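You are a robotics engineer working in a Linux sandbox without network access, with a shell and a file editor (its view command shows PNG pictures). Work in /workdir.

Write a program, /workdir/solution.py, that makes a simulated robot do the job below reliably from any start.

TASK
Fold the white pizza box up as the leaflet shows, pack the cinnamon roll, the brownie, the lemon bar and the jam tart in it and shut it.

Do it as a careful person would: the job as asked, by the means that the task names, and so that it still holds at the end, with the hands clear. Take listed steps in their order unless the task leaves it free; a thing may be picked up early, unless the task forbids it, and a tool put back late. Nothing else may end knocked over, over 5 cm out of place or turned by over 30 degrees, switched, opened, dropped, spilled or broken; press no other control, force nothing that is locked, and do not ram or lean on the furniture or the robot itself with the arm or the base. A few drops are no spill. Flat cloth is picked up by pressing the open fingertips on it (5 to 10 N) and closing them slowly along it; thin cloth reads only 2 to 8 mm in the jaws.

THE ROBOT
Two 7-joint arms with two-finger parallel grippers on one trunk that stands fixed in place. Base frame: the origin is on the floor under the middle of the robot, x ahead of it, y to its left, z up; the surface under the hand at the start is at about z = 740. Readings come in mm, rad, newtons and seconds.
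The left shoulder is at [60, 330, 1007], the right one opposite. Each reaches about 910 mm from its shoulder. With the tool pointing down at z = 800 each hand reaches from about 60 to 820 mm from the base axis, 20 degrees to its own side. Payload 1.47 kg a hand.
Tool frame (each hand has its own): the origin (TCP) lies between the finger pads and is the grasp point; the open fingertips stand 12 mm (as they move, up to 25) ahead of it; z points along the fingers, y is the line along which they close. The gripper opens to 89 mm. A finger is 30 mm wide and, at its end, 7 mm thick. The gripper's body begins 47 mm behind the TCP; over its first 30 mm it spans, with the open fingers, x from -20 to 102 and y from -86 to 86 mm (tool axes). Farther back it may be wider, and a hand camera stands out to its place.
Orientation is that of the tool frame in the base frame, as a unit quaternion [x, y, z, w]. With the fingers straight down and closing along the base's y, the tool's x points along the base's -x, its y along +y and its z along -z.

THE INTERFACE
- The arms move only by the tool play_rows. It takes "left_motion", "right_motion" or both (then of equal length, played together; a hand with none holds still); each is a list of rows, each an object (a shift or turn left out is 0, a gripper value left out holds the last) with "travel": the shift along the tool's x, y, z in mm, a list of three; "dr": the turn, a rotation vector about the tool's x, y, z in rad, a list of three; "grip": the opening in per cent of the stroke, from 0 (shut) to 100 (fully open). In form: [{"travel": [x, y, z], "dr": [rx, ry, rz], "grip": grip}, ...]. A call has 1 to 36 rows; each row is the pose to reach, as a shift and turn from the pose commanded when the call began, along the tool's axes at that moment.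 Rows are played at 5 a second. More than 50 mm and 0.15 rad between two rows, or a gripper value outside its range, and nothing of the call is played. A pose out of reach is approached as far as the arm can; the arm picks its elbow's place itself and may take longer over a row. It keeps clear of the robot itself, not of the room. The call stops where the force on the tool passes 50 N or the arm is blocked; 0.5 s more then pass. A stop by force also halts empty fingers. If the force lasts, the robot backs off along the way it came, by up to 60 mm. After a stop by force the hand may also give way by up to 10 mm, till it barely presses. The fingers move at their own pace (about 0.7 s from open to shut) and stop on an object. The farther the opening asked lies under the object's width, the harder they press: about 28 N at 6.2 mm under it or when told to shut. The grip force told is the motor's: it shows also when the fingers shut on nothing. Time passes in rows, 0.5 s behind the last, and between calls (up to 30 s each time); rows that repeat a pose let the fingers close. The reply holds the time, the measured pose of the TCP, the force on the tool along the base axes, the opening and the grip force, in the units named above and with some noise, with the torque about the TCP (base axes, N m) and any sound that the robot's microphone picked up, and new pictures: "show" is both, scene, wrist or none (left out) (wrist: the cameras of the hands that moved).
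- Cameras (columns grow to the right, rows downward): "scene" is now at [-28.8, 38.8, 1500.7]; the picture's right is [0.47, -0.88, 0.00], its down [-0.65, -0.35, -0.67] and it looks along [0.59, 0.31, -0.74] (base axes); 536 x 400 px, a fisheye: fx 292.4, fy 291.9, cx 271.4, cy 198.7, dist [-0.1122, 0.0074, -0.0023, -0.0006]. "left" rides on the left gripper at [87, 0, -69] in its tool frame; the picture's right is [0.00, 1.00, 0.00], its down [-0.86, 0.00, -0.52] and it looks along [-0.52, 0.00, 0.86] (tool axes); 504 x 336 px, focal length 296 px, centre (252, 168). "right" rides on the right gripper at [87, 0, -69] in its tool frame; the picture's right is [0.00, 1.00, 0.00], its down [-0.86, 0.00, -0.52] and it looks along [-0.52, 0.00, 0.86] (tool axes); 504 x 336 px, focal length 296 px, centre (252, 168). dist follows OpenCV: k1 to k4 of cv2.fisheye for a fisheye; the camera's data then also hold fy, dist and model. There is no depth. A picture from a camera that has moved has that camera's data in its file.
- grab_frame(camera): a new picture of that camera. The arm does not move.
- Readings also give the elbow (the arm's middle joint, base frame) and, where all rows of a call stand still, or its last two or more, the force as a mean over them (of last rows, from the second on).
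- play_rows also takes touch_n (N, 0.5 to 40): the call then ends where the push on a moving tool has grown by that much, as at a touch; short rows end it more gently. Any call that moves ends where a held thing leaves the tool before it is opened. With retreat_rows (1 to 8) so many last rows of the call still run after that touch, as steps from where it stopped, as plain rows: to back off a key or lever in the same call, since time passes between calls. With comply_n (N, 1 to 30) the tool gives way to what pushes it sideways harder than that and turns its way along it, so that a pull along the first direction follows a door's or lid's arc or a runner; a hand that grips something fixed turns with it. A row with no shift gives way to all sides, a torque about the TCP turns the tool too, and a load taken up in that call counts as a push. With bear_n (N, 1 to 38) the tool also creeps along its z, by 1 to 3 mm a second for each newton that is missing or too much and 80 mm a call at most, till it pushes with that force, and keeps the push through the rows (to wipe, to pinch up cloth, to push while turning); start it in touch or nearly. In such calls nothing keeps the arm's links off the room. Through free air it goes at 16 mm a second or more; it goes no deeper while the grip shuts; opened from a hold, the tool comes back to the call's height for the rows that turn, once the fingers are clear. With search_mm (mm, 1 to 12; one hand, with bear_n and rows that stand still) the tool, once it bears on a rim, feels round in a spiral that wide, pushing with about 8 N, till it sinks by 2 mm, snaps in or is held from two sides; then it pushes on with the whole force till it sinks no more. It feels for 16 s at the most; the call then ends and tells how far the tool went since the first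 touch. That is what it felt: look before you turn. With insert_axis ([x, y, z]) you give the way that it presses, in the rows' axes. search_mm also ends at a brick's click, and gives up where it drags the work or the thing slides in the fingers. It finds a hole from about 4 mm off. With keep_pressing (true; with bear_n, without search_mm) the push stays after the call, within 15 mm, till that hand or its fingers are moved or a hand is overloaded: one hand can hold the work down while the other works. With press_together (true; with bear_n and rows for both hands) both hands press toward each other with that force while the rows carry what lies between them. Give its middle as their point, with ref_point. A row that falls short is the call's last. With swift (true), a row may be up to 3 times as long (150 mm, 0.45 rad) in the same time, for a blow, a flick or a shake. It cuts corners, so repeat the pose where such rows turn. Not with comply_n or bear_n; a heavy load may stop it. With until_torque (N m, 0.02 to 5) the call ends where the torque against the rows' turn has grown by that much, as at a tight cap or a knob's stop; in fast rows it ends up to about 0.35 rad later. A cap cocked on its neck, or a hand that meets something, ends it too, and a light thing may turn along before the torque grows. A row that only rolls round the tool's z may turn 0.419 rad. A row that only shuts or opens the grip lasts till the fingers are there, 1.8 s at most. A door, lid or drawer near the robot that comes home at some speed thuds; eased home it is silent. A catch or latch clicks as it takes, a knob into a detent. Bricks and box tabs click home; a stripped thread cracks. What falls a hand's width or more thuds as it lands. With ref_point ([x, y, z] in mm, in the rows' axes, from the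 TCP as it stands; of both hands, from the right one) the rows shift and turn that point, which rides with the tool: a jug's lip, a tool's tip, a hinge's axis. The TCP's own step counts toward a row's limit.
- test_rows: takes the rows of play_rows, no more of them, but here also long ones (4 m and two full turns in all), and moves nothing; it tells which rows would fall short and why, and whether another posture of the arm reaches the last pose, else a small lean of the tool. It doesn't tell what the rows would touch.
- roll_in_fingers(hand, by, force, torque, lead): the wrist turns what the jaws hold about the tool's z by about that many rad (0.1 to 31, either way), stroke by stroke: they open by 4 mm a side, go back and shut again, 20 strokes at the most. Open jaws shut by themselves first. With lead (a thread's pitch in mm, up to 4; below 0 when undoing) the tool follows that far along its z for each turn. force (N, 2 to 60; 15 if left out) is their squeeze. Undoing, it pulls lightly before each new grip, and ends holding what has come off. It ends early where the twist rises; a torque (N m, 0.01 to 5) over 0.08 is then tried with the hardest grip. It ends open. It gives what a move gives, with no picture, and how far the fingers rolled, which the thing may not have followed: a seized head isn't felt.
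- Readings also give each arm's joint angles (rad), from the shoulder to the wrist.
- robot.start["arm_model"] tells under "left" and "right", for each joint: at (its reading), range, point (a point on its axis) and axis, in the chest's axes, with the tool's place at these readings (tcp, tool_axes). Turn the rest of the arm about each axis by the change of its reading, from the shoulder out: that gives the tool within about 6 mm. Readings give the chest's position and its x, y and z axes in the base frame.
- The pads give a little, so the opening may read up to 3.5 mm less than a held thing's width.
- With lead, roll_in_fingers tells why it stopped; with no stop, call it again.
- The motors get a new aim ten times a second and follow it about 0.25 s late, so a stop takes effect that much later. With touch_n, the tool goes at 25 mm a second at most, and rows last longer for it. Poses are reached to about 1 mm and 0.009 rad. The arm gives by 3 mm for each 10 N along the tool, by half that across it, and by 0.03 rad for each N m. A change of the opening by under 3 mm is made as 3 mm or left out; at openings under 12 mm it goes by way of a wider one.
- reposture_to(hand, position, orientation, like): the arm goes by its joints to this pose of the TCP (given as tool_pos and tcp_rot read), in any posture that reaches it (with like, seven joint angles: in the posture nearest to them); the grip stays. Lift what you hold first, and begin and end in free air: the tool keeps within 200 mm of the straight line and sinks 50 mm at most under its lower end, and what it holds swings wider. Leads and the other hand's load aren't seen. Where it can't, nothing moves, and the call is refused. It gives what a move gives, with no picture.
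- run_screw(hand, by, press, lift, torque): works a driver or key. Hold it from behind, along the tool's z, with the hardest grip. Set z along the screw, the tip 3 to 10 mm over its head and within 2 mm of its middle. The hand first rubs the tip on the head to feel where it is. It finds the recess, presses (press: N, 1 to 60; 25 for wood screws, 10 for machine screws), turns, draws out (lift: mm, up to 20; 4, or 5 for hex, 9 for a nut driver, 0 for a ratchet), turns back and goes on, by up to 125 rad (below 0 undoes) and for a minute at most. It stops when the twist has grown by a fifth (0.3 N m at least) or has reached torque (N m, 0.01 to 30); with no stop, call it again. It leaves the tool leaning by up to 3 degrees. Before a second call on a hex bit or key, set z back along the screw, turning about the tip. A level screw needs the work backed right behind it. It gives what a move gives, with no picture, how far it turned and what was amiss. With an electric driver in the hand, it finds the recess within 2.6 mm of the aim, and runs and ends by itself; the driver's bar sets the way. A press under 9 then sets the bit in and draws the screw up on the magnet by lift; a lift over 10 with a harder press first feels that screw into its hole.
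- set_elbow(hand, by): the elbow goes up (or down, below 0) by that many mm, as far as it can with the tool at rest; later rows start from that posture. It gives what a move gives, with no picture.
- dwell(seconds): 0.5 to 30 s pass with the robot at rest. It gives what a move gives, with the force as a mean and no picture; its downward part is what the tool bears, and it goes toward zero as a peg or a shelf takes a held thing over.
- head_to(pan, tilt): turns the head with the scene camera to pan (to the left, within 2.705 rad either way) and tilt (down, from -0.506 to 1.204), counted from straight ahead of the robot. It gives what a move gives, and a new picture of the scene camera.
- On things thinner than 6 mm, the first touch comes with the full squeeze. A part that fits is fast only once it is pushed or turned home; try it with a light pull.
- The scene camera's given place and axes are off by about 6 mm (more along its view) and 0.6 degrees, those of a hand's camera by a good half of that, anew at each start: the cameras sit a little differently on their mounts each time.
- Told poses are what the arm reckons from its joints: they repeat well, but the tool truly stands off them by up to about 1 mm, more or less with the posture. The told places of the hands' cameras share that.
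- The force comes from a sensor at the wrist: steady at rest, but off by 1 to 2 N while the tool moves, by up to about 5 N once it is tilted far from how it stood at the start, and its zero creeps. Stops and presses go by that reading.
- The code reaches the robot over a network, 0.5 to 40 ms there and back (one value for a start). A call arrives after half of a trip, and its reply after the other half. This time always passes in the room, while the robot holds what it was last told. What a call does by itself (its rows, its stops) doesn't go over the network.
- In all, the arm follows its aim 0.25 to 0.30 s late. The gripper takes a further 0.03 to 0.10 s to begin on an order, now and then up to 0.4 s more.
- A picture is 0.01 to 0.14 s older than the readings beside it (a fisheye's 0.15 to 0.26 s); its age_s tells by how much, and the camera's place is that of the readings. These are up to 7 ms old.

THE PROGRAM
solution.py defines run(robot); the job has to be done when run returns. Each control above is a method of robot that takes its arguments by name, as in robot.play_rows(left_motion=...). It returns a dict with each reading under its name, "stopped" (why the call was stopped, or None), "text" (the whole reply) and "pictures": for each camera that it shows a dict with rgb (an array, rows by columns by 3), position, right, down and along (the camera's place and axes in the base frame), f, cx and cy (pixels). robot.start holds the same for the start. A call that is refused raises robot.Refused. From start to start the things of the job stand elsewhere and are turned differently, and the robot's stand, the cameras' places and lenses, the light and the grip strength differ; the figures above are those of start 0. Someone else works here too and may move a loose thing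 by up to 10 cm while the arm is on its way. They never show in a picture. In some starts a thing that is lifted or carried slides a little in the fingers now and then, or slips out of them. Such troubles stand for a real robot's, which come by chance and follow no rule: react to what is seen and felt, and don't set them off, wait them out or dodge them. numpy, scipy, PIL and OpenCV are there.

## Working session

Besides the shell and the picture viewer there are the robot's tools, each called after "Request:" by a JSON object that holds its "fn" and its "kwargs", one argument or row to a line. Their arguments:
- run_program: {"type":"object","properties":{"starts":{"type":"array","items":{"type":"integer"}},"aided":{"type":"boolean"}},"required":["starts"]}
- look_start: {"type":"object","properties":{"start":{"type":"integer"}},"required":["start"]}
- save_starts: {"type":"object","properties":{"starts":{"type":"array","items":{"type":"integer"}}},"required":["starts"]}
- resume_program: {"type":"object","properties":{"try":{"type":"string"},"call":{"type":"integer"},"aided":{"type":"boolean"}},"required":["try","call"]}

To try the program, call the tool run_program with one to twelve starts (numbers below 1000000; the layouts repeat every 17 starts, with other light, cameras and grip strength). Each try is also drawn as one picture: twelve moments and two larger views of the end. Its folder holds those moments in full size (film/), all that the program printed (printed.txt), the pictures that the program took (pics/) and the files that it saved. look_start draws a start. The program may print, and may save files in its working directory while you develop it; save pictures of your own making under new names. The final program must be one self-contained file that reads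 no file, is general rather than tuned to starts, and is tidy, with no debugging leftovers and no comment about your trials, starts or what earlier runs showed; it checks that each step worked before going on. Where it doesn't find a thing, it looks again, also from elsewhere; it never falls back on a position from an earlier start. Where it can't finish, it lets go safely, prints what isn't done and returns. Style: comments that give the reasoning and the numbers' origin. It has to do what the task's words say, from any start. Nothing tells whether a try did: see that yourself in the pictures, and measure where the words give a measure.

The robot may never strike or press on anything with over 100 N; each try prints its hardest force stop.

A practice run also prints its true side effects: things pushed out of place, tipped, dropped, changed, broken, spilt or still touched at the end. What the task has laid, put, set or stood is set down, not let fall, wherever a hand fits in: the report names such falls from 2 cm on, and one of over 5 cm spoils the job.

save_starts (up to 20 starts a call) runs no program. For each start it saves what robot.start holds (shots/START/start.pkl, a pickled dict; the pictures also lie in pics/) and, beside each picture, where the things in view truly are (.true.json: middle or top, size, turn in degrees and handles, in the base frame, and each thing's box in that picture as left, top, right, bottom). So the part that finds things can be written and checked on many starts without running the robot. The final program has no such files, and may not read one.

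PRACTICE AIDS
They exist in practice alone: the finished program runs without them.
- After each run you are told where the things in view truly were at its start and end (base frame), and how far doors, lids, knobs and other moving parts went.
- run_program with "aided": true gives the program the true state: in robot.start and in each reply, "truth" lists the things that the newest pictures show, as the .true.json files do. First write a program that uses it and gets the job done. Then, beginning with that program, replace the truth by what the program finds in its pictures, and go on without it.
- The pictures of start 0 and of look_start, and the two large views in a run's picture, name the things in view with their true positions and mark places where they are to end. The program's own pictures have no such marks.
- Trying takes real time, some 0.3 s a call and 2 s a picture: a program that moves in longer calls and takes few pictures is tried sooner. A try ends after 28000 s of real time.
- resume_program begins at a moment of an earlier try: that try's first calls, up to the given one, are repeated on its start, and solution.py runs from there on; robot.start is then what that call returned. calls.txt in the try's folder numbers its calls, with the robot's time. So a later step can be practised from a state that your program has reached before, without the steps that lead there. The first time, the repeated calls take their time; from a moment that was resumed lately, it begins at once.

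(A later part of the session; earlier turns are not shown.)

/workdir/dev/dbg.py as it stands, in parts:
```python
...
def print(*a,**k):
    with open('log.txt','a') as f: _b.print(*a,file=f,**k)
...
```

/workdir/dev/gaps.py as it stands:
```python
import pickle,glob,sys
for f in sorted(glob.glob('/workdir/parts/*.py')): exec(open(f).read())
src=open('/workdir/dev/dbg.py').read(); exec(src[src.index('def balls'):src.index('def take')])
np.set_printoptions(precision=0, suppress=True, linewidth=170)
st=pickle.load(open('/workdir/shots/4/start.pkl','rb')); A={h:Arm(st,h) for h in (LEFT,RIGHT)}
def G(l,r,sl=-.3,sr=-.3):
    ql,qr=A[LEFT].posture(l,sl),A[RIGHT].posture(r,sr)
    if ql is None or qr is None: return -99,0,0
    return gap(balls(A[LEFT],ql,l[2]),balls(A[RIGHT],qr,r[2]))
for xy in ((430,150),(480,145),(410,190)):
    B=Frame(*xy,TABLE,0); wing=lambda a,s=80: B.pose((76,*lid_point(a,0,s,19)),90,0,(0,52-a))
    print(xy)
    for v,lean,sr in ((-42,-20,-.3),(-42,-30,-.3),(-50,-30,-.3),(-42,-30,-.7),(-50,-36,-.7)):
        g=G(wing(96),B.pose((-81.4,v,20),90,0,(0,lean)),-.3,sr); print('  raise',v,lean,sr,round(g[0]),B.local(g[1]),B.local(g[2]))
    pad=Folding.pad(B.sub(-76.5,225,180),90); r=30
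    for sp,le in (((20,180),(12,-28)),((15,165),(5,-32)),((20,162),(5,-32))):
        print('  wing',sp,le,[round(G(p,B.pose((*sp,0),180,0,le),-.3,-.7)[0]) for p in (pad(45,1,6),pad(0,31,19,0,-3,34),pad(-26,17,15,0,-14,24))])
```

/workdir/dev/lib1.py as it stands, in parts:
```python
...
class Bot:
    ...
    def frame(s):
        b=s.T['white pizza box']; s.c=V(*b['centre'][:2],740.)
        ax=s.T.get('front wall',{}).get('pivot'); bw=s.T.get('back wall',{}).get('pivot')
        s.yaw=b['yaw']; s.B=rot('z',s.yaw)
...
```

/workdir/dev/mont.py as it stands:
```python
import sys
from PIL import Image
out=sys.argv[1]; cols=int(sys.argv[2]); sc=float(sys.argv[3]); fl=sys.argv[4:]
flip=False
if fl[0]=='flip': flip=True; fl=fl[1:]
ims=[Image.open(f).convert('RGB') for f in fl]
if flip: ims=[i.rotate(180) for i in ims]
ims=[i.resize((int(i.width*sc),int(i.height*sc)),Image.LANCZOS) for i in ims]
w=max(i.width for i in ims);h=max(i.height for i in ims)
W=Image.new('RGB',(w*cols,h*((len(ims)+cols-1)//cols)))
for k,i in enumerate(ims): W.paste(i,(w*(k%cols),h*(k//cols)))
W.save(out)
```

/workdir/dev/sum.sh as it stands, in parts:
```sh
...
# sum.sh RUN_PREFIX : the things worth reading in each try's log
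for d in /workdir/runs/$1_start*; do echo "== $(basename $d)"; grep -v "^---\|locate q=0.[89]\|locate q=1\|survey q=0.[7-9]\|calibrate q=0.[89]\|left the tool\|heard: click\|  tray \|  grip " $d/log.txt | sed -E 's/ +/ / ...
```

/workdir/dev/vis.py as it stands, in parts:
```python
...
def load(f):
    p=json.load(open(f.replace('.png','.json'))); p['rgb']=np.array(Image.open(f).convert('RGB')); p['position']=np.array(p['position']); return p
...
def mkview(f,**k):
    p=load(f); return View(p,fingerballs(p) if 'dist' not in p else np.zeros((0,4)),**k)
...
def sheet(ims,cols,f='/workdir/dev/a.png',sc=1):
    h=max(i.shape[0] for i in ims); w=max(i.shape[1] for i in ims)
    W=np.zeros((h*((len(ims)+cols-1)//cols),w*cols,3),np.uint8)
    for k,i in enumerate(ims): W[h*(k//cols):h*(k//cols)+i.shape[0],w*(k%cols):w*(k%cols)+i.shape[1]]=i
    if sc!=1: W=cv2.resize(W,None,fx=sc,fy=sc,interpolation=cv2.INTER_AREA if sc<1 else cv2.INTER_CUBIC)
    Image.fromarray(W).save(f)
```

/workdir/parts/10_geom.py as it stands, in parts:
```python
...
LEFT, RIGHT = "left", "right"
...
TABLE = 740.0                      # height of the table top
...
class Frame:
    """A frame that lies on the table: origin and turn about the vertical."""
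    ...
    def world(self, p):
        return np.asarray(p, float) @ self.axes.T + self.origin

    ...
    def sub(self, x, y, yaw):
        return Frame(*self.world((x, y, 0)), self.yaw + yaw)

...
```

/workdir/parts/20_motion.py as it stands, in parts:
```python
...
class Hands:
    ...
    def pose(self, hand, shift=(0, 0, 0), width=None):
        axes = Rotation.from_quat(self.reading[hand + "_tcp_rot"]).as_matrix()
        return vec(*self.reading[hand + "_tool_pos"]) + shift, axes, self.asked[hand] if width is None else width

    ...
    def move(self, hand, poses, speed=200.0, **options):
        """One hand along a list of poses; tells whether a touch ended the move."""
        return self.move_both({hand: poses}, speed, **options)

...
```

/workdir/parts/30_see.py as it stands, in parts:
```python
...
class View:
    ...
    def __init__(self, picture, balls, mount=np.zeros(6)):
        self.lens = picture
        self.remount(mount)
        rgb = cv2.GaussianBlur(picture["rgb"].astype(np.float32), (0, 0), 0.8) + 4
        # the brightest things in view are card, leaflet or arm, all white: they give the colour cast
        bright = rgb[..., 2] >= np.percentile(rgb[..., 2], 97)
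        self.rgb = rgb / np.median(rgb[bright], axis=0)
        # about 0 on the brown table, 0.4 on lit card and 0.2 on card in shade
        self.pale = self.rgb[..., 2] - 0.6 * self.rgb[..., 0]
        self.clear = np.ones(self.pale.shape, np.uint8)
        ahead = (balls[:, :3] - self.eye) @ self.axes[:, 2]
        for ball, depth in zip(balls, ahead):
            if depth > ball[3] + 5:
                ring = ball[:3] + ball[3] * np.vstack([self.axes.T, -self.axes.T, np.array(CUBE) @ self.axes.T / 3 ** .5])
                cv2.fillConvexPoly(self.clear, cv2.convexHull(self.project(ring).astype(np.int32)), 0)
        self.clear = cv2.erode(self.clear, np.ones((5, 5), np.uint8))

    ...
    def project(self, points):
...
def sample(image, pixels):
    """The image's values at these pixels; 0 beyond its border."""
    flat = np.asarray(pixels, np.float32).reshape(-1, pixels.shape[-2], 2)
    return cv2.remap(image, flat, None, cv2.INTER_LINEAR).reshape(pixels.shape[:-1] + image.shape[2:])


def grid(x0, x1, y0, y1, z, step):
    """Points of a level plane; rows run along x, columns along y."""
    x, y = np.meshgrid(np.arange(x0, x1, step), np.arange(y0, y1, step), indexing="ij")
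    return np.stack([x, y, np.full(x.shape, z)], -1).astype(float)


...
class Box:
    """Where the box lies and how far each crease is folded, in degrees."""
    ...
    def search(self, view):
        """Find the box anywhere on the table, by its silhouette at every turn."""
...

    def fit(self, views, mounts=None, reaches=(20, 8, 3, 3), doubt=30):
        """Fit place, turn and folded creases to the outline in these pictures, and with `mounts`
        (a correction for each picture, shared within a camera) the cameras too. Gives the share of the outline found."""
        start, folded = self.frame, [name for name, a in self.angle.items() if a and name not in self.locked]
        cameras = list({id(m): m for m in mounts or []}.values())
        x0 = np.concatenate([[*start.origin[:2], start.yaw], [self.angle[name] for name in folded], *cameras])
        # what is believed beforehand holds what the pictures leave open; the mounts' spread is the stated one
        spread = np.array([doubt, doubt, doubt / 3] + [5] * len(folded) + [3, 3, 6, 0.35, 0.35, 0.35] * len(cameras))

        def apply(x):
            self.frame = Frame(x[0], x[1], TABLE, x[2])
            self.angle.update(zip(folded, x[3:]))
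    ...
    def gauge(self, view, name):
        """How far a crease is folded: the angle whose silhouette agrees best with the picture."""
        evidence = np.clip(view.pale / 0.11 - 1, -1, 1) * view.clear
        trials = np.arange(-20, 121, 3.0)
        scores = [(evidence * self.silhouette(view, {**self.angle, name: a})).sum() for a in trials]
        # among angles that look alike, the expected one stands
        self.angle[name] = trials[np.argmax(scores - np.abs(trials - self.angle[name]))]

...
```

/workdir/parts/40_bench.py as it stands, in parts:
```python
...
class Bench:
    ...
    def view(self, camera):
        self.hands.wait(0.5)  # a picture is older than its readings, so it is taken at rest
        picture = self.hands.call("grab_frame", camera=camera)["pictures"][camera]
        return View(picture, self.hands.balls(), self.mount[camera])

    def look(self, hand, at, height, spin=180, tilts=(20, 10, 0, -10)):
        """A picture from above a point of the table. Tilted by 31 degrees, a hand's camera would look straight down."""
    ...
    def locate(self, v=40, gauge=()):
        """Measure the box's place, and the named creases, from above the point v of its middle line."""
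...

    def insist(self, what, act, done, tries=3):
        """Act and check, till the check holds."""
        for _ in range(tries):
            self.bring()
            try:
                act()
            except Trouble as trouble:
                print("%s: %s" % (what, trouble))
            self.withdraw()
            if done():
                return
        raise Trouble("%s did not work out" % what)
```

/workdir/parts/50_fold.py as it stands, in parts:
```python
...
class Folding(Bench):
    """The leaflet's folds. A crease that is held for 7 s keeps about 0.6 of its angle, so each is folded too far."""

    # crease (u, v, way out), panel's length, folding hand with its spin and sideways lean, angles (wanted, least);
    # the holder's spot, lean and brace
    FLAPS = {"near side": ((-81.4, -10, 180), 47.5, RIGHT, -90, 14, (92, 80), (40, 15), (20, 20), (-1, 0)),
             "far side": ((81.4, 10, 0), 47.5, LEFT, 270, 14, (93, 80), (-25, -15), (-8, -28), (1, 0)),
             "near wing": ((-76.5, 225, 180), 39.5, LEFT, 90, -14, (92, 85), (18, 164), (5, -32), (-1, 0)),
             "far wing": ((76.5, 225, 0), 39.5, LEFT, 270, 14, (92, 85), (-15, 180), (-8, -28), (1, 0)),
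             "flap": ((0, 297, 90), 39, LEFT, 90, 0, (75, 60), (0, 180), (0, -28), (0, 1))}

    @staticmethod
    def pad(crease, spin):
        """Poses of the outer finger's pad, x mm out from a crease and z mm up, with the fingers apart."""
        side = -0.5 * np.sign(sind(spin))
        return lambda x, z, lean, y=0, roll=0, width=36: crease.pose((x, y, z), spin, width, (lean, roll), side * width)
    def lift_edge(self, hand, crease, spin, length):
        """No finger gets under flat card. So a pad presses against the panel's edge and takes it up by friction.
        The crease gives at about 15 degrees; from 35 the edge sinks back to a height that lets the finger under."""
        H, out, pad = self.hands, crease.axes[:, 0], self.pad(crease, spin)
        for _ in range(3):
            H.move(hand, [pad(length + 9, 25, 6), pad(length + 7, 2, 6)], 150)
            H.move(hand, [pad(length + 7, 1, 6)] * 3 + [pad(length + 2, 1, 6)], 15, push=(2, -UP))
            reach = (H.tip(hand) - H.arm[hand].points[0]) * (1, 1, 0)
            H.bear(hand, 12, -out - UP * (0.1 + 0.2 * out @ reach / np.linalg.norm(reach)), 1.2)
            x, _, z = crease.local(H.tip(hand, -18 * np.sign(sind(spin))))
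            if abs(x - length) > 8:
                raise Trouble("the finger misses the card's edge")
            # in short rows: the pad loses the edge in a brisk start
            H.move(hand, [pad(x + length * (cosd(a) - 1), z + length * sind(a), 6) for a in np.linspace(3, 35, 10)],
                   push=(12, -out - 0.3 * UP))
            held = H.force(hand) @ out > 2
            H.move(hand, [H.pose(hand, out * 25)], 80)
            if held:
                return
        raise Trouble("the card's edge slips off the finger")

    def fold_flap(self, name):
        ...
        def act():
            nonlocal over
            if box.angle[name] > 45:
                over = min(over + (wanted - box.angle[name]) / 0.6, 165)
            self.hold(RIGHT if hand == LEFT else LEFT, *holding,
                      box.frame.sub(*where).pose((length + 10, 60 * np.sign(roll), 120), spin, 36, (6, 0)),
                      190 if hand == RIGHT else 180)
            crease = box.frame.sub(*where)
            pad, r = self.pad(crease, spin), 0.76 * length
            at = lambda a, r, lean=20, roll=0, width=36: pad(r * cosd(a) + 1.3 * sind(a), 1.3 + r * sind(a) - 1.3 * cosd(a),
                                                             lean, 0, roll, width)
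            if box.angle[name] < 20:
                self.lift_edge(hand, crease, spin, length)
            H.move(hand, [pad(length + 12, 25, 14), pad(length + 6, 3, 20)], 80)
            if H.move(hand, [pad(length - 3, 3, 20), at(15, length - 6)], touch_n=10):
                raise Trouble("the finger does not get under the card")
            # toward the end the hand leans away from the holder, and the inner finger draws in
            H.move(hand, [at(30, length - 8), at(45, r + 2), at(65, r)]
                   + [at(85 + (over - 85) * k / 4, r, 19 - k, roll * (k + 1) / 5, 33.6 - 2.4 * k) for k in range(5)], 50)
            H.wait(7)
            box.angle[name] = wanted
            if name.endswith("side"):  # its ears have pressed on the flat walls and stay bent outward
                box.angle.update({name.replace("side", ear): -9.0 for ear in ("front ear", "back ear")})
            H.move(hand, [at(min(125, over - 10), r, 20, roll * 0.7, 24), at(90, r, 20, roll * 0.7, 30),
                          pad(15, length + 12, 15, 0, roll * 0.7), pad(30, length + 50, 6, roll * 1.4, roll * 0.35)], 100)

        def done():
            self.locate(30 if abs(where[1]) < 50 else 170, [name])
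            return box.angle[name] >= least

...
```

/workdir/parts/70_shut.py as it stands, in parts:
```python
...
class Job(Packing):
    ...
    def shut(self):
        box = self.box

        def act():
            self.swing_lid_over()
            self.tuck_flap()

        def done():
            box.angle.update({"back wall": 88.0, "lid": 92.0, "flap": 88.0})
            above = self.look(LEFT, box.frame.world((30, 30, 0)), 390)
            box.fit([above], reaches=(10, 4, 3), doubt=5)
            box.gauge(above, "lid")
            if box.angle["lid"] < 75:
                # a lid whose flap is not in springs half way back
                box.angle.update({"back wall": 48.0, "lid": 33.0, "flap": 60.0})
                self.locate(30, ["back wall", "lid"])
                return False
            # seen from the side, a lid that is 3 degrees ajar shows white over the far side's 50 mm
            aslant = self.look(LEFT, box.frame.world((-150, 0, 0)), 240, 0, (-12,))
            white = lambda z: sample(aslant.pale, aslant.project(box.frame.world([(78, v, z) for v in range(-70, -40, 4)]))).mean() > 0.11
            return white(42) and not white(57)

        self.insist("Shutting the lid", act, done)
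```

```bash
cd /workdir && cat > dev/lifts.py <<'E'
import re,glob,sys,numpy as np
FL={"near side":((-81.4,-10,180),47.5,'r'),"far side":((81.4,10,0),47.5,'l'),"near wing":((-76.5,225,180),39.5,'l'),"far wing":((76.5,225,0),39.5,'l'),"flap":((0,297,90),39,'l')}
out={k:[] for k in FL}
for d in sorted(sum((glob.glob(f'/workdir/runs/{r}_start*') for r in sys.argv[1:]),[])):
    marks=[(float(l.split('t=')[1]),l[4:].split(' t=')[0].replace('Folding the ','')) for l in open(d+'/log.txt') if l.startswith('---')]
    L=[l for l in open(d+'/calls.log') if ' lift_edge:' in l]
    def P(l,h):
        m=re.search(h+r' tip \[([^\]]*)\] F \[([^\]]*)\]',l); return np.array(m[1].split(),float),np.array(m[2].split(),float)
    nums=sorted({int(re.search(r'lift_edge:(\d+)',l)[1]) for l in L})
    for i,l in enumerate(L):
        if int(re.search(r'lift_edge:(\d+)',l)[1])!=nums[2]: continue
        t=int(re.search(r't=(\d+)',l)[1]); w=[n for a,n in marks if a<t][-1]
        (u,v,a),ln,h=FL[w]; o='r' if h=='l' else 'l'; c,s=np.cos(np.radians(a)),np.sin(np.radians(a)); R=np.array([[c,s,0],[-s,c,0],[0,0,1]])
        p,F=P(l,h); x=(R@(p-(u,v,0)))[0]+18-ln; h0,f0=P(L[i-1],o)
        s_=f"{d[-11:]:>12} x {x:5.1f} F {(R@F).round(0)} hold F {(R@f0).round(0)}"
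        if i+1<len(L) and int(re.search(r'lift_edge:(\d+)',L[i+1])[1])==nums[3]:
            p2,F2=P(L[i+1],h); h1,f1=P(L[i+1],o); s_+=f" -> F {(R@F2).round(0)} holder moved {(R@(h1-h0))[:2].round(1)} F {(R@f1).round(0)}"
        out[w].append(s_)
for k,v in out.items(): print(k); print('\n'.join(v))
E
python3 dev/lifts.py 059 | sed -E 's/\. +/ /g; s/\.\]/]/g; s/\[ +/[/g'
```

```text
near side
 /059_start1 x  -1.3 F [11 4 6] hold F [-5 3 26] -> F [13 3 1] holder moved [-0.2 -0.2] F [-6 3 25]
 /059_start2 x  -0.9 F [11 2 3] hold F [-4 2 25] -> F [12 3 2] holder moved [-0.4 -0 ] F [-5 2 24]
 /059_start3 x  -1.7 F [11 4 6] hold F [-5 1 24] -> F [0 0 -0] holder moved [-0.8 -1 ] F [-6 1 25]
 /059_start3 x  -4.2 F [11 4 6] hold F [-5 1 25] -> F [12 2 2] holder moved [-0.4 -0 ] F [-6 1 24]
 /059_start4 x  -2.3 F [11 3 6] hold F [-5 0 26] -> F [12 3 2] holder moved [-0.4 -0.1] F [-6 0 25]
 /059_start5 x  -0.9 F [12 4 6] hold F [-5 2 24] -> F [13 3 1] holder moved [-0.3 -0.1] F [-6 2 23]
 /059_start6 x  -1.7 F [11 4 6] hold F [-4 1 26] -> F [12 2 1] holder moved [-0.5 -0 ] F [-6 1 25]
 /059_start8 x  -0.6 F [12 4 7] hold F [-5 2 25] -> F [13 3 2] holder moved [-0.3 -0.1] F [-6 2 24]
 /059_start9 x  -0.9 F [11 5 6] hold F [-5 1 25] -> F [13 2 2] holder moved [-0.3 -0.1] F [-6 1 24]
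far side
 /059_start1 x  -2.5 F [12 1 1] hold F [-5 -2 25] -> F [10 1 2] holder moved [-0.1  0.1] F [-6 -2 26]
 /059_start2 x  -0.9 F [12 -1 1] hold F [-6 -3 25] -> F [10 2 1] holder moved [-0.4  0.2] F [-6 -3 25]
 /059_start3 x  -1.0 F [12 -1 0] hold F [-6 -4 25] -> F [10 1 1] holder moved [-0.3  0.2] F [-6 -4 25]
 /059_start4 x  -1.6 F [12 -0 0] hold F [-7 -3 25] -> F [11 1 1] holder moved [-0.3  0.1] F [-7 -3 25]
 /059_start5 x  -1.4 F [12 -2 1] hold F [-9 -3 25] -> F [11 -1 2] holder moved [-0.1  0 ] F [-9 -3 26]
 /059_start6 x  -2.5 F [11 -1 3] hold F [-7 -3 24] -> F [11 0 1] holder moved [-0.4  0.3] F [-9 -4 26]
 /059_start8 x  -1.9 F [12 -1 1] hold F [-7 -2 24] -> F [10 0 1] holder moved [-0.5  0.3] F [-7 -2 24]
 /059_start9 x  -3.0 F [12 -1 1] hold F [-7 -4 25] -> F [10 2 1] holder moved [-0.1  0.1] F [-7 -3 24]
near wing
 /059_start2 x  -4.0 F [11 -3 4] hold F [-1 -0 26] -> F [-0 0 -0] holder moved [-3 1.5] F [-4 -1 24]
 /059_start2 x  -6.8 F [12 -3 2] hold F [-3 -0 24] -> F [11 -3 1] holder moved [-1.6  0.7] F [-5 0 24]
 /059_start2 x  -5.2 F [12 -6 4] hold F [-2 -1 24] -> F [9 -5 2] holder moved [-1.8  1.1] F [-3 1 24]
 /059_start3 x  -2.6 F [12 -4 4] hold F [-2 -1 24] -> F [0 0 -0] holder moved [-2.4  0.8] F [-4 -1 24]
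 /059_start3 x  -6.4 F [13 -3 5] hold F [-4 -0 24] -> F [11 -3 0] holder moved [-0.9  0.4] F [-4 -0 24]
 /059_start3 x  -3.6 F [12 -3 5] hold F [-3 -1 24] -> F [9 -4 1] holder moved [-1.4  0.3] F [-4 0 25]
 /059_start4 x  -1.5 F [12 -4 6] hold F [-2 1 25] -> F [0 -1 -0] holder moved [-1.6  0.4] F [-3 1 25]
 /059_start4 x -14.8 F [2 -1 4] hold F [-3 -0 25]
 /059_start4 x  -1.9 F [12 -3 5] hold F [-4 1 25] -> F [0 -0 -0] holder moved [-1.3  0.4] F [-5 0 24]
 /059_start4 x  -4.3 F [12 -4 5] hold F [-5 0 24] -> F [0 -0 0] holder moved [-0.7  0.1] F [-5 0 24]
 /059_start4 x  -6.3 F [12 -2 5] hold F [-5 0 24] -> F [0 -0 -0] holder moved [-0.4 -0.1] F [-6 0 24]
 /059_start5 x  -3.5 F [11 -2 3] hold F [-1 -1 25] -> F [-0 0 0] holder moved [-2.4  1.4] F [-4 -0 25]
 /059_start5 x  -6.8 F [12 -3 5] hold F [-3 0 25] -> F [11 -4 2] holder moved [-0.7  0.1] F [-4 0 25]
 /059_start5 x  -5.1 F [11 -3 3] hold F [-3 -1 24] -> F [8 -4 2] holder moved [-1.5  1.1] F [-3 -0 24]
 /059_start6 x  -2.3 F [13 -3 7] hold F [-2 -1 25] -> F [-0 0 1] holder moved [-1.3  0.9] F [-3 -0 25]
 /059_start6 x  -4.1 F [12 -1 6] hold F [-2 -0 25] -> F [-0 1 1] holder moved [-0.6  0.3] F [-4 -0 24]
 /059_start6 x  -6.3 F [12 -1 4] hold F [-3 0 25] -> F [-0 0 1] holder moved [-1 0.2] F [-4 0 25]
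 /059_start6 x  -1.1 F [12 -1 6] hold F [-2 -2 24] -> F [0 0 1] holder moved [-1.5  0.9] F [-3 -1 25]
 /059_start6 x  -3.6 F [12 -1 6] hold F [-3 -1 25] -> F [-0 0 1] holder moved [-1.4  0.9] F [-4 -0 25]
 /059_start6 x  -6.0 F [12 -1 4] hold F [-4 -0 25] -> F [-0 1 1] holder moved [-0.5 -0 ] F [-4 -0 25]
 /059_start6 x  -2.2 F [12 -2 7] hold F [-4 -1 24] -> F [-0 1 1] holder moved [-1.5  1.2] F [-4 1 24]
 /059_start6 x  -5.4 F [12 -1 4] hold F [-3 1 24] -> F [-0 1 1] holder moved [-1 -0] F [-4 1 24]
 /059_start6 x  -7.0 F [12 -0 4] hold F [-4 1 24] -> F [-0 1 1] holder moved [-0.6 -0.1] F [-5 -0 23]
 /059_start9 x  -1.3 F [12 -3 6] hold F [-2 -1 24] -> F [0 -0 0] holder moved [-2.3  1.3] F [-4 -0 24]
 /059_start9 x  -4.7 F [12 -4 5] hold F [-3 -0 24] -> F [0 -0 0] holder moved [-0.8  0.4] F [-4 -0 24]
 /059_start9 x  -6.2 F [12 -3 6] hold F [-4 -0 24] -> F [0 -0 0] holder moved [-0.9  0.2] F [-5 -0 24]
 /059_start9 x  -1.7 F [11 -3 5] hold F [-2 -1 24] -> F [0 -0 0] holder moved [-2.5  1.1] F [-4 -1 24]
 /059_start9 x  -5.5 F [12 -3 5] hold F [-4 -0 24] -> F [0 -0 0] holder moved [-1.7  1 ] F [-5 0 24]
 /059_start9 x  -9.4 F [12 -3 5] hold F [-4 1 24]
 /059_start9 x  -1.8 F [13 -4 6] hold F [-2 -0 25] -> F [0 -0 0] holder moved [-2 1] F [-4 -1 23]
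 /059_start9 x  -4.4 F [12 -2 5] hold F [-3 0 24] -> F [0 -0 0] holder moved [-0.7  0.1] F [-4 -0 24]
 /059_start9 x  -6.5 F [12 -2 5] hold F [-4 -1 24] -> F [0 -0 0] holder moved [-0.6  0.1] F [-4 -0 24]
far wing
 /059_start2 x  -0.7 F [12 1 0] hold F [-7 -7 25] -> F [10 2 1] holder moved [-0.3  0.4] F [-7 -6 25]
 /059_start3 x  -0.6 F [13 1 0] hold F [-6 -4 24] -> F [11 1 0] holder moved [-0.2  0.2] F [-7 -4 24]
 /059_start5 x  -1.4 F [13 1 1] hold F [-8 -6 25] -> F [11 1 1] holder moved [-0.3  0.5] F [-8 -6 25]
flap
 /059_start2 x  -1.1 F [11 1 3] hold F [-10 2 25] -> F [10 0 3] holder moved [0.1 0 ] F [-9 3 25]
 /059_start3 x  -1.1 F [11 1 3] hold F [-8 2 24] -> F [10 1 3] holder moved [0 -0.1] F [-9 2 25]
 /059_start5 x  -0.5 F [12 -0 1] hold F [-9 4 25] -> F [10 1 3] holder moved [0.1 0 ] F [-9 4 25]
```

```bash
cd /workdir && f(){ sed -E 's/ +/ /g; s/\[ /[/g; s/ \]/]/g; s/ g [0-9]+//g; s/STOP stopped in//' | cut -c1-230; }; grep -B4 -A3 "hold.*STOP\|lift_edge.*STOP" runs/059_start4/calls.log | f; grep -h "touch_down.*t=[45]" runs/059_start[24569]/calls.log | f | cut -c1-110; tail -12 runs/059_start4/log.txt | f
```

```text
269 hold:765 t=537 gap 133 r tip [17.7 164.3 109.8] F [0.1 0.1 0.2] w 0.0 q [1.2 1. -0.6 1. 1.1 1. 0.5] 
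270 hold:766 t=538 gap 135 r tip [18.1 163.9 110.2] F [0. 0. 0.] w 0.0 
271 hold:767 t=538 gap 143 r tip [17.9 164.4 61.2] F [0.4 0.1 0.6] w 0.0 
272 touch_down:755 t=541 gap 155 r tip [17.5 164.1 11.2] F [0. 0. -0.1] w 0.0  row 2 (right hand): the force on the tool changed
273 hold:772 t=543 gap 154 r tip [16. 163.8 6.6] F [-0.7 -0.3 2.] w 0.0  row 6 (right hand): the force on the tool passed 
274 let_go:618 t=544 gap 154 r tip [24.2 168.1 17.5] F [-0.1 -0.2 -0.4] w 0.0 
275 let_go:623 t=545 gap 134 r tip [24.4 168. 109.8] F [0.2 -0.2 -0.3] w 0.0 
276 park:611 t=548 gap 453 r tip [-105.8 -585.5 257.1] F [0.4 -0.6 0.4] w 0.0 q [0.1 -0.7 -0.3 2.5 -0.2 1.4 -0.] 
221 touch_down:755 t=433 gap 156 r tip [17.6 164.2 9.6] F [-0.2 -0.2 0.2] w 0.0  row 2 (right hand): the force
251 touch_down:755 t=493 gap 155 r tip [18.2 165.3 13.5] F [-0.1 -0.1 -0.1] w 0.0  row 2 (right hand): the for
276 touch_down:755 t=544 gap 111 r tip [-15.6 180.4 8.9] F [0.3 0. 1.1] w 0.0  row 2 (right hand): the force o
301 touch_down:755 t=594 gap 122 r tip [-0.3 180. 6.9] F [0.1 0.2 0.6] w 0.0  row 2 (right hand): the force on
214 touch_down:755 t=438 gap 171 l tip [-0.3 55. 4.9] F [-0.2 2.1 1.4] w 0.0  row 2 (left hand): the force on 
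249 touch_down:755 t=502 gap 155 r tip [18.3 164.1 10.3] F [-0.3 0.1 0.7] w 0.0  row 2 (right hand): the force
272 touch_down:755 t=541 gap 155 r tip [17.5 164.1 11.2] F [0. 0. -0.1] w 0.0  row 2 (right hand): the force o
285 touch_down:755 t=564 gap 156 r tip [18.5 164.8 10.2] F [0. -0.1 0.] w 0.0  row 2 (right hand): the force o
220 touch_down:755 t=437 gap 530 l tip [0.3 316.3 3.4] F [0.3 -0.3 0.5] w 0.0  row 2 (left hand): the force on
223 touch_down:755 t=444 gap 192 r tip [-25.9 -41.7 3.] F [-0.4 0.3 0.7] w 0.0  row 2 (right hand): the force 
237 touch_down:755 t=471 gap 154 r tip [17.8 164.6 7.3] F [-1.4 -0.5 0.4] w 0.0  row 2 (right hand): the force
267 touch_down:755 t=531 gap 155 r tip [18.5 164.2 10.3] F [-1.3 -0.6 0.6] w 0.0  row 2 (right hand): the forc
289 touch_down:755 t=567 gap 156 r tip [18.1 163.8 9.4] F [-0.7 -0.1 0.9] w 0.0  row 2 (right hand): the force
208 touch_down:755 t=412 gap 530 l tip [0.7 316.2 2.8] F [-0.2 -0.2 1.2] w 0.0  row 2 (left hand): the force o
211 touch_down:755 t=418 gap 198 r tip [-24.4 -41.9 3.] F [-0.1 -0.6 0.2] w 0.0  row 2 (right hand): the force
226 touch_down:755 t=447 gap 156 r tip [18. 164.1 6.8] F [-0.3 -0.5 -0.2] w 0.0  row 2 (right hand): the force
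256 touch_down:755 t=498 gap 155 r tip [17.5 165.1 7.1] F [-0.3 -0.7 -0.4] w 0.0  row 2 (right hand): the forc
286 touch_down:755 t=553 gap 154 r tip [17.2 164.6 9.7] F [-0.5 -0.9 -0.4] w 0.0  row 2 (right hand): the forc
210 touch_down:755 t=406 gap 192 r tip [-25.2 -41.7 3.] F [-0.7 -0.4 0.7] w 0.0  row 2 (right hand): the force
225 touch_down:755 t=432 gap 156 r tip [17.5 163.3 7.2] F [-0.9 -0.3 1.2] w 0.0  row 2 (right hand): the force
255 touch_down:755 t=483 gap 156 r tip [18.3 163.7 11.5] F [-0.4 -0.1 0.2] w 0.0  row 2 (right hand): the forc
284 touch_down:755 t=530 gap 155 r tip [18.1 164.8 10.] F [-0.4 -0.1 0.4] w 0.0  row 2 (right hand): the force
 !! 232 pinch:993 heard: click, click
[243 t=491] locate q=0.87 [434.9 185.] -0.4 err [0.3 0.6] -0.0 fw=86/89 wt=94/90 iw=90/90 ns=90/89 nfe=89/90 nbe=79/82 fs=89/89 ffe=92/90 fbe=79/81
--- Folding the near wing t=491.1
Folding the near wing: the finger misses the card's edge
[266 t=531] locate q=0.79 [438.5 184.8] -0.3 err [-0.2 0.7] -0.2 fw=90 wt=90/90 iw=90 ns=90/89 nfe=90 nbe=79/82 nw=-0/0 fs=90/92 ffe=90 fbe=79/80
 273 hold:772 t=543 gap 154 r tip [16. 163.8 6.6] F [-0.7 -0.3 2.] w 0.0  row 6 (right hand): the force on the tool passed 
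Folding the near wing: stopped in row 6 (right hand): the force on the tool passed its limit at 50 N (the readings are from after the stop); the commanded pose is now the measured one
[279 t=552] locate q=0.77 [439.8 184.] -0.6 err [-0.5 0.7] -0.2 fw=90 wt=90/90 iw=90 ns=90/89 nfe=90 nbe=79/82 nw=0/0 fs=90/92 ffe=90 fbe=79/79
Folding the near wing: the card's edge slips off the finger
[309 t=604] locate q=0.79 [438.9 184.2] -2.9 err [0.2 0.4] -0.0 fw=90 wt=90/90 iw=90 ns=90/89 nfe=90 nbe=79/82 nw=0/0 fs=90/92 ffe=90 fbe=80/78
Stopped: Folding the near wing did not work out. Not done: fold the box, pack the pastries, shut the box.
[310 t=606] end bw=-0 lbe=82 llw=0 l=0 lf=0 rbe=78 rlw=0 ([439.0, 184.0, 742.0], -3.0, 0)
```

```bash
cd /workdir && cat > dev/gaps2.py <<'E'
src=open('/workdir/dev/gaps.py').read(); exec(src[:src.index('for xy')])
for xy in ((430,150),(480,145),(410,190),(430,200)):
    B=Frame(*xy,TABLE,0); print(xy)
    pad=Folding.pad(B.sub(-76.5,225,180),90); r=30
    for sp,le in (((18,164),(5,-32)),((0,180),(0,-28)),((5,178),(3,-29)),((0,174),(0,-30)),((8,178),(0,-29))):
        print('  near',sp,le,[round(G(p,B.pose((*sp,0),180,0,le),-.3,-.7)[0]) for p in (pad(33,24,6),pad(33,24,6,12),pad(33,24,6,20),pad(0,31,19,0,-3,34),pad(-26,17,15,0,-14,24))])
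    pad=Folding.pad(B.sub(76.5,225,0),270)
    for sp,le in (((-15,180),(-8,-28)),):
        print('  far',sp,le,[round(G(p,B.pose((*sp,0),180,0,le),-.3,-.7)[0]) for p in (pad(33,24,6),pad(0,31,19,0,3,34),pad(-26,17,15,0,14,24))])
E
python3 dev/gaps2.py
```

```text
(430, 150)
  near (18, 164) (5, -32) [69, 61, 55, 69, 55]
  near (0, 180) (0, -28) [36, 26, 20, 37, 32]
  near (5, 178) (3, -29) [45, 35, 30, 45, 36]
  near (0, 174) (0, -30) [43, 34, 27, 43, 37]
  near (8, 178) (0, -29) [44, 34, 28, 44, 37]
  far (-15, 180) (-8, -28) [38, 43, 41]
(480, 145)
  near (18, 164) (5, -32) [69, 61, 55, 69, 55]
  near (0, 180) (0, -28) [36, 26, 20, 37, 32]
  near (5, 178) (3, -29) [45, 36, 30, 45, 36]
  near (0, 174) (0, -30) [43, 34, 27, 43, 37]
  near (8, 178) (0, -29) [44, 34, 28, 44, 37]
  far (-15, 180) (-8, -28) [38, 43, 41]
(410, 190)
  near (18, 164) (5, -32) [69, 61, 55, 69, 55]
  near (0, 180) (0, -28) [36, 26, 20, 37, 32]
  near (5, 178) (3, -29) [45, 36, 30, 45, 36]
  near (0, 174) (0, -30) [43, 34, 27, 43, 37]
  near (8, 178) (0, -29) [44, 34, 28, 44, 37]
  far (-15, 180) (-8, -28) [38, 43, 40]
(430, 200)
  near (18, 164) (5, -32) [69, 61, 55, 69, 55]
  near (0, 180) (0, -28) [36, 26, 20, 37, 32]
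  near (5, 178) (3, -29) [45, 35, 30, 45, 36]
  near (0, 174) (0, -30) [43, 34, 27, 43, 37]
  near (8, 178) (0, -29) [44, 34, 28, 44, 37]
  far (-15, 180) (-8, -28) [38, 43, 41]
```

```bash
cd /workdir && python3 dev/mont.py dev/a.png 3 1 runs/059_start3/pics/{543,574,578}_left.png $(ls runs/059_start2/pics/*_left.png | tail -2) $(ls runs/059_start5/pics/*_left.png | tail -1)
```

```text
(no output)
```

View /workdir/dev/a.png

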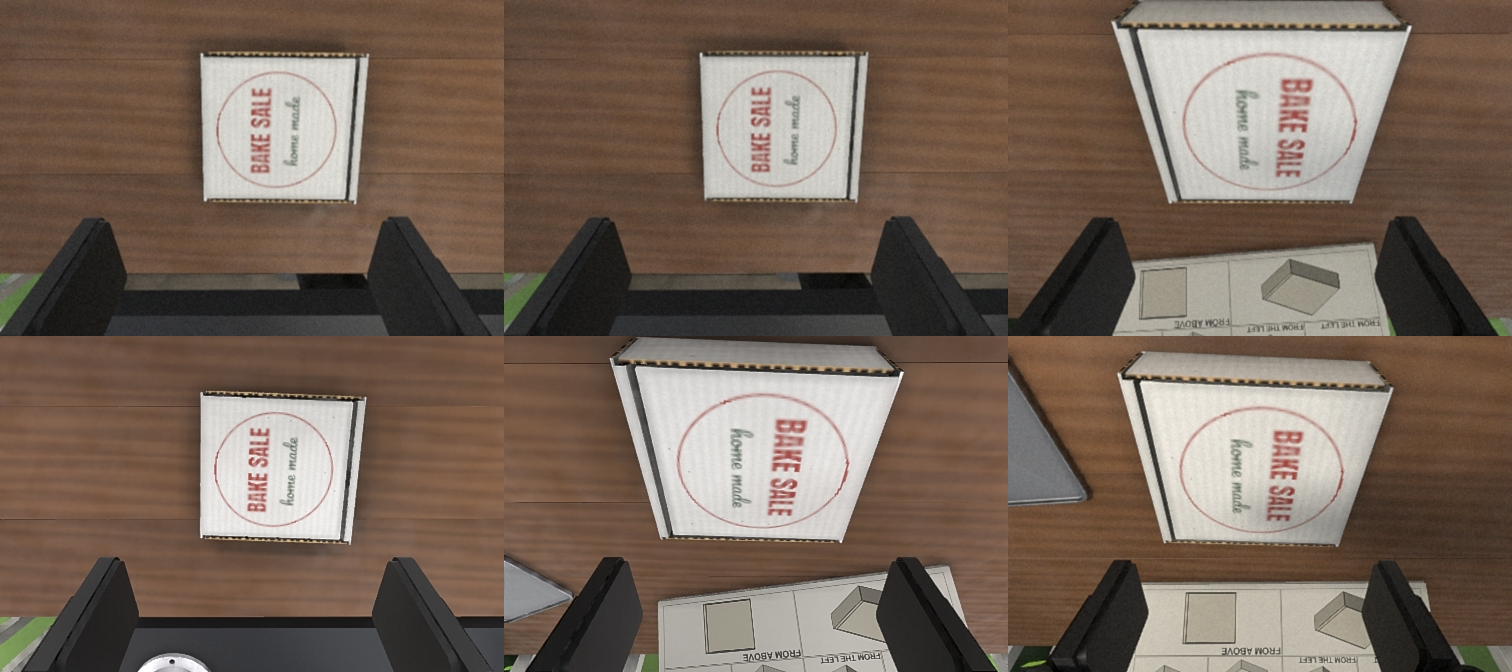

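```bash
cd /workdir && python3 - <<'E'
import re
def sub(f,a,b):
    s=open(f).read(); assert s.count(a)==1,(f,a,s.count(a)); open(f,'w').write(s.replace(a,b))
S='parts/30_see.py'
sub(S,'''        self.clear = np.ones(self.pale.shape, np.uint8)
''','''        # 1 on card, lit or in shade, and -1 on the table, whose blue stays under 0.8 of its red even where it glares
        self.white = np.clip(np.minimum((self.rgb[..., 2] / self.rgb[..., 0] - 0.85) / 0.08, self.rgb[..., 2] / 0.15 - 1), -1, 1)
        self.clear = np.ones(self.pale.shape, np.uint8)
''')
sub(S,'''        evidence = np.clip(view.pale / 0.11 - 1, -1, 1) * view.clear
''','''        evidence = view.white * view.clear
''')
sub(S,'''    def fit(self, views, mounts=None, reaches=(20, 8, 3, 3), doubt=30):''','''    def fit(self, views, mounts=None, reaches=(20, 8, 3, 3), doubt=30, rigid=False):''')
sub(S,'''if a and name not in self.locked]''','''if a and not rigid and name not in self.locked]''')
F='parts/50_fold.py'
sub(F,'''"near wing": ((-76.5, 225, 180), 39.5, LEFT, 90, -14, (92, 85), (18, 164), (5, -32), (-1, 0)),''','''"near wing": ((-76.5, 218, 180), 39.5, LEFT, 90, -14, (92, 85), (5, 178), (2, -29), (-1.8, 0.2)),''')
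sub(F,'''(40, 15), (20, 20), (-1, 0)),''','''(40, 15), (20, 20), (-1.25, 0)),''')
sub(F,'''The crease gives at about 15 degrees; from 35 the edge sinks back to a height that lets the finger under."""''','''The crease gives at about 15 degrees; from 35 the edge sinks back to a height that lets the finger under.
        Gives the crease where it was felt to lie."""''')
sub(F,'''            if held:
                return
''','''            if held:
                return crease.sub(x - length + 1.3, 0, 0)  # pad and arm give by 1.3 mm under this push
''')
sub(F,'''            crease = box.frame.sub(*where)
            pad, r = self.pad(crease, spin), 0.76 * length
''','''            crease = box.frame.sub(*where)
            if box.angle[name] < 20:
                crease = self.lift_edge(hand, crease, spin, length)
            pad, r = self.pad(crease, spin), 0.76 * length
''')
sub(F,'''            if box.angle[name] < 20:
                self.lift_edge(hand, crease, spin, length)
            H.move(hand, [pad(length + 12, 25, 14), pad(length + 6, 3, 20)], 80)
            if H.move(hand, [pad(length - 3, 3, 20), at(15, length - 6)], touch_n=10):''','''            H.move(hand, [pad(length + 12, 25, 14), pad(length + 6, 3.5, 20)], 80)
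            if H.move(hand, [pad(length - 3, 3.5, 20), at(15, length - 6)], touch_n=10):''')
J='parts/70_shut.py'
s=open(J).read(); i=s.index('        def done():'); j=s.index('        self.insist("Shutting')
s=s[:i]+'''        def white(view, points):
            return sample(view.white, view.project(box.frame.world(points))).mean() > 0

        def done():
            above = self.look(LEFT, box.frame.world((30, 30, 0)), 390)
            if not all(white(above, grid(u - 14, u + 15, v - 14, v + 15, 24, 2)) for u, v, _ in self.SLOTS.values()):
                # a pastry shows: a lid whose flap is not in springs half way back
                box.angle.update({"back wall": 48.0, "lid": 33.0, "flap": 60.0})
                self.locate(30, ["back wall", "lid"])
                return False
            box.angle.update({"back wall": 88.0, "lid": 92.0, "flap": 88.0})
            box.fit([above], rigid=True)
            # seen from the side, a lid that is 3 degrees ajar shows white over the far side's 50 mm
            aslant = self.look(LEFT, box.frame.world((-150, 0, 0)), 240, 0, (-12,))
            return white(aslant, grid(78, 79, -70, -40, 42, 4)) and not white(aslant, grid(78, 79, -70, -40, 57, 4))

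'''+s[j:]
open(J,'w').write(s)
sub('parts/40_bench.py','def insist(self, what, act, done, tries=3):','def insist(self, what, act, done, tries=4):')
E
cat > dev/g2.py <<'E'
# replay the gauges of a run's locate pictures with the present code
exec(open('/workdir/dev/vis.py').read())
import re
names={}
for n in Box.PANELS: names.setdefault(''.join(w[0] for w in n.split()),[]).append(n)
for d in sorted(glob.glob('/workdir/runs/%s_start*'%sys.argv[1])):
    calls=[l.split() for l in open(d+'/calls.txt')]
    pics=sorted(glob.glob(d+'/pics/*_left.png'))
    print(d,len(calls),len(pics),pics[:3])
    break
E
python3 dev/g2.py 059; head -12 runs/059_start1/calls.txt; ls runs/059_start1/pics/*.png | head; grep -c "grab_frame" runs/059_start1/calls.txt; ls runs/059_start1/pics/*.png | wc -l
```

```text
/workdir/runs/059_start1 210 15 ['/workdir/runs/059_start1/pics/000_left.png', '/workdir/runs/059_start1/pics/010_left.png', '/workdir/runs/059_start1/pics/034_left.png']
1 3.6 s reposture_to
2 6.8 s reposture_to
3 8.1 s head_to
4 9.2 s dwell
5 9.2 s grab_frame
6 11.2 s reposture_to
7 11.9 s play_rows
8 12.9 s dwell
9 12.9 s grab_frame
10 15.5 s reposture_to
11 16.9 s play_rows
12 20.1 s play_rows
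runs/059_start1/pics/000_left.png
runs/059_start1/pics/000_right.png
runs/059_start1/pics/000_scene.png
runs/059_start1/pics/004_scene.png
runs/059_start1/pics/006_scene.png
runs/059_start1/pics/010_left.png
runs/059_start1/pics/027_scene.png
runs/059_start1/pics/029_scene.png
runs/059_start1/pics/034_left.png
runs/059_start1/pics/038_left.png
25
30
```

```bash
cd /workdir && cat > dev/g2.py <<'E'
# replay the gauges of a run's locate pictures with the present code
exec(open('/workdir/dev/vis.py').read())
import re
order=list(Box.PANELS); ab=lambda n:''.join(w[0] for w in n.split())
for d in sorted(glob.glob('/workdir/runs/%s_start*'%sys.argv[1])):
    pics=[f for f in sorted(glob.glob(d+'/pics/*_left.png'))[1:] if min(abs(load(f)['position'][2]-z) for z in (1070,1130))<5]
    groups={}
    for l in open(d+'/calls.log'):
        m=re.match(r'\[(\d+) t=\d+\] (\w+) q=\S+ \[([^\]]*)\] (\S+)(?: err \[[^\]]*\] \S+)?(.*)',l)
        if m and m[2] in ('locate','done') or m and m[2]=='survey' and prev==m[1]: groups[m[1]]=m
        if m: prev=m[1]
    out=[]
    for f,m in zip(pics,groups.values()):
        if m[2]!='locate': continue
        b=Box(); b.frame=Frame(*map(float,m[3].split()),TABLE,float(m[4])); k=0; tr={}
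        for t in m[5].split():
            a,val=t.split('='); 
            while ab(order[k])!=a: k+=1
            val=val.split('/'); b.angle[order[k]]=float(val[-1]); 
            if len(val)>1: tr[order[k]]=float(val[1])
            k+=1
        v=mkview(f); b.fit([v],reaches=(8,3,3),rigid=True)
        names=[n for n in tr if n not in seen_ or abs(seen_[n]-tr[n])>20] if out else list(tr); seen_={**(seen_ if out else {}),**tr}
        s=''
        for n in names:
            if n in('wall top','inner wall','lid'): continue
            b.angle[n]=80; b.gauge(v,n); s+=f' {ab(n)}={b.angle[n]:.0f}/{tr[n]:.0f}'; b.angle[n]=tr[n]
        out.append(s)
    print(d[-7:],len(pics),len(groups),' |'.join(out))
E
python3 dev/g2.py 059
```

```text
Traceback (most recent call last):
  File "/workdir/dev/g2.py", line 10, in <module>
    if m and m[2] in ('locate','done') or m and m[2]=='survey' and prev==m[1]: groups[m[1]]=m
                                                                   ^^^^
NameError: name 'prev' is not defined
```

```bash
cd /workdir && sed -i 's/^    groups={}/    groups={}; prev=None/' dev/g2.py && python3 dev/g2.py 059
```

```text
_start1 8 8  ns=88/86 nfe=-14/-13 nbe=-14/-13 | fs=85/84 ffe=-8/-8 fbe=-8/-8 | nbe=82/82 fbe=82/82 | nfe=94/88 ffe=94/89 | |
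_start2 14 14  ns=85/89 nfe=79/-23 nbe=-20/-23 | fs=85/86 ffe=-14/-12 fbe=-11/-12 | nbe=91/84 fbe=88/83 | nfe=73/89 ffe=67/89 | fw=43/20 | fw=91/89 | nw=19/11 | nw=85/89 | fw=91/91 | f=73/71 | bw=34/36
_start3 16 16  ns=85/85 nfe=-11/-9 nbe=-8/-9 | fs=76/84 ffe=-17/-8 fbe=-14/-8 | nbe=55/85 fbe=19/82 | nfe=106/88 ffe=22/89 | fw=19/20 | fw=88/89 | nw=13/12 | nw=91/92 | fw=82/90 | f=73/71 | bw=40/39 | bw=76/87
_start4 13 13  ns=82/86 nfe=-17/-12 nbe=-14/-12 | fs=85/86 ffe=-11/-11 fbe=-11/-11 | nbe=58/82 fbe=61/82 | nfe=97/88 ffe=103/88 | fw=19/20 | fw=88/89 | nw=16/0 | |
_start5 16 16  ns=88/86 nfe=-11/-12 nbe=-8/-12 | fs=85/85 ffe=-8/-9 fbe=-11/-9 | nbe=88/84 fbe=85/83 | nfe=97/89 ffe=103/91 | fw=19/20 | fw=91/89 | | nw=10/15 | | nw=94/92 | fw=91/91 | f=73/72 | bw=37/40
_start6 11 12  ns=88/86 nfe=-11/-12 nbe=-8/-12 | fs=85/84 ffe=-2/-4 fbe=88/-4 | nbe=88/82 fbe=82/82 | nfe=109/90 ffe=115/88 | fw=103/18 | fw=43/89 | | nw=58/0 |
_start8 9 9  ns=88/86 nfe=-14/-12 nbe=-17/-12 | fs=85/84 ffe=-8/-8 fbe=-8/-8 | nbe=88/83 fbe=85/83 | nfe=97/88 ffe=97/90 | |
_start9 12 12  ns=85/86 nfe=-14/-12 nbe=-14/-12 | fs=85/84 ffe=-8/-6 fbe=-5/-6 | nbe=85/84 fbe=88/83 | nfe=82/87 ffe=82/89 | fw=19/18 | fw=88/89 | | nw=7/0 | |
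```

```bash
cd /workdir && cat > dev/g1.py <<'E'
exec(open('/workdir/dev/vis.py').read())
ims=[]
for s,k in ((2,2),(3,4),(4,5),(6,4)):
    f=[f for f in sorted(glob.glob(f'runs/059_start{s}/pics/*_left.png'))[1:] if min(abs(load(f)['position'][2]-z) for z in (1070,1130))<5][k]
    v=mkview(f)
    ratio=v.rgb[...,2]/v.rgb[...,0]
    col=lambda e:np.dstack([np.clip(-e,0,1),np.clip(e,0,1),0.3*(v.clear==0)])*255
    ims+= [v.lens['rgb'],col(np.clip(v.pale/0.11-1,-1,1)).astype(np.uint8),col(v.white).astype(np.uint8)]
    print(f,[ (np.round(v.rgb[y,x],2).tolist(),round(float(ratio[y,x]),2)) for x,y in ((250,150),(250,222),(300,260),(250,25),(250,50))])
sheet(ims,3)
E
python3 dev/g1.py | sed -E 's/0000[0-9]+|9999[0-9]+//g'
```

```text
runs/059_start2/pics/110_left.png [([1.0, 1.0, 1.0], 1.0), ([0.57, 0.51, 0.46], 0.79), ([0.56, 0.43, 0.36], 0.65), ([0.92, 0.92, 0.92], 1.0), ([0.8, 0.8, 0.8], 1.0)]
runs/059_start3/pics/177_left.png [([0.94, 0.94, 0.95], 1.01), ([0.8, 0.8, 0.8], 1.01), ([0.54, 0.43, 0.36], 0.67), ([0.54, 0.44, 0.36], 0.67), ([0.64, 0.63, 0.62], 0.96)]
runs/059_start4/pics/188_left.png [([0.97, 0.97, 0.98], 1.0), ([0.72, 0.72, 0.72], 1.0), ([0.56, 0.44, 0.38], 0.68), ([0.46, 0.36, 0.3], 0.64), ([0.87, 0.87, 0.87], 0.98)]
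runs/059_start6/pics/200_left.png [([0.98, 0.98, 0.97], 1.0), ([0.70, 0.70, 0.68], 0.96), ([0.6, 0.47, 0.40], 0.69), ([0.36, 0.28, 0.20], 0.58), ([0.87, 0.87, 0.87], 0.99)]
```

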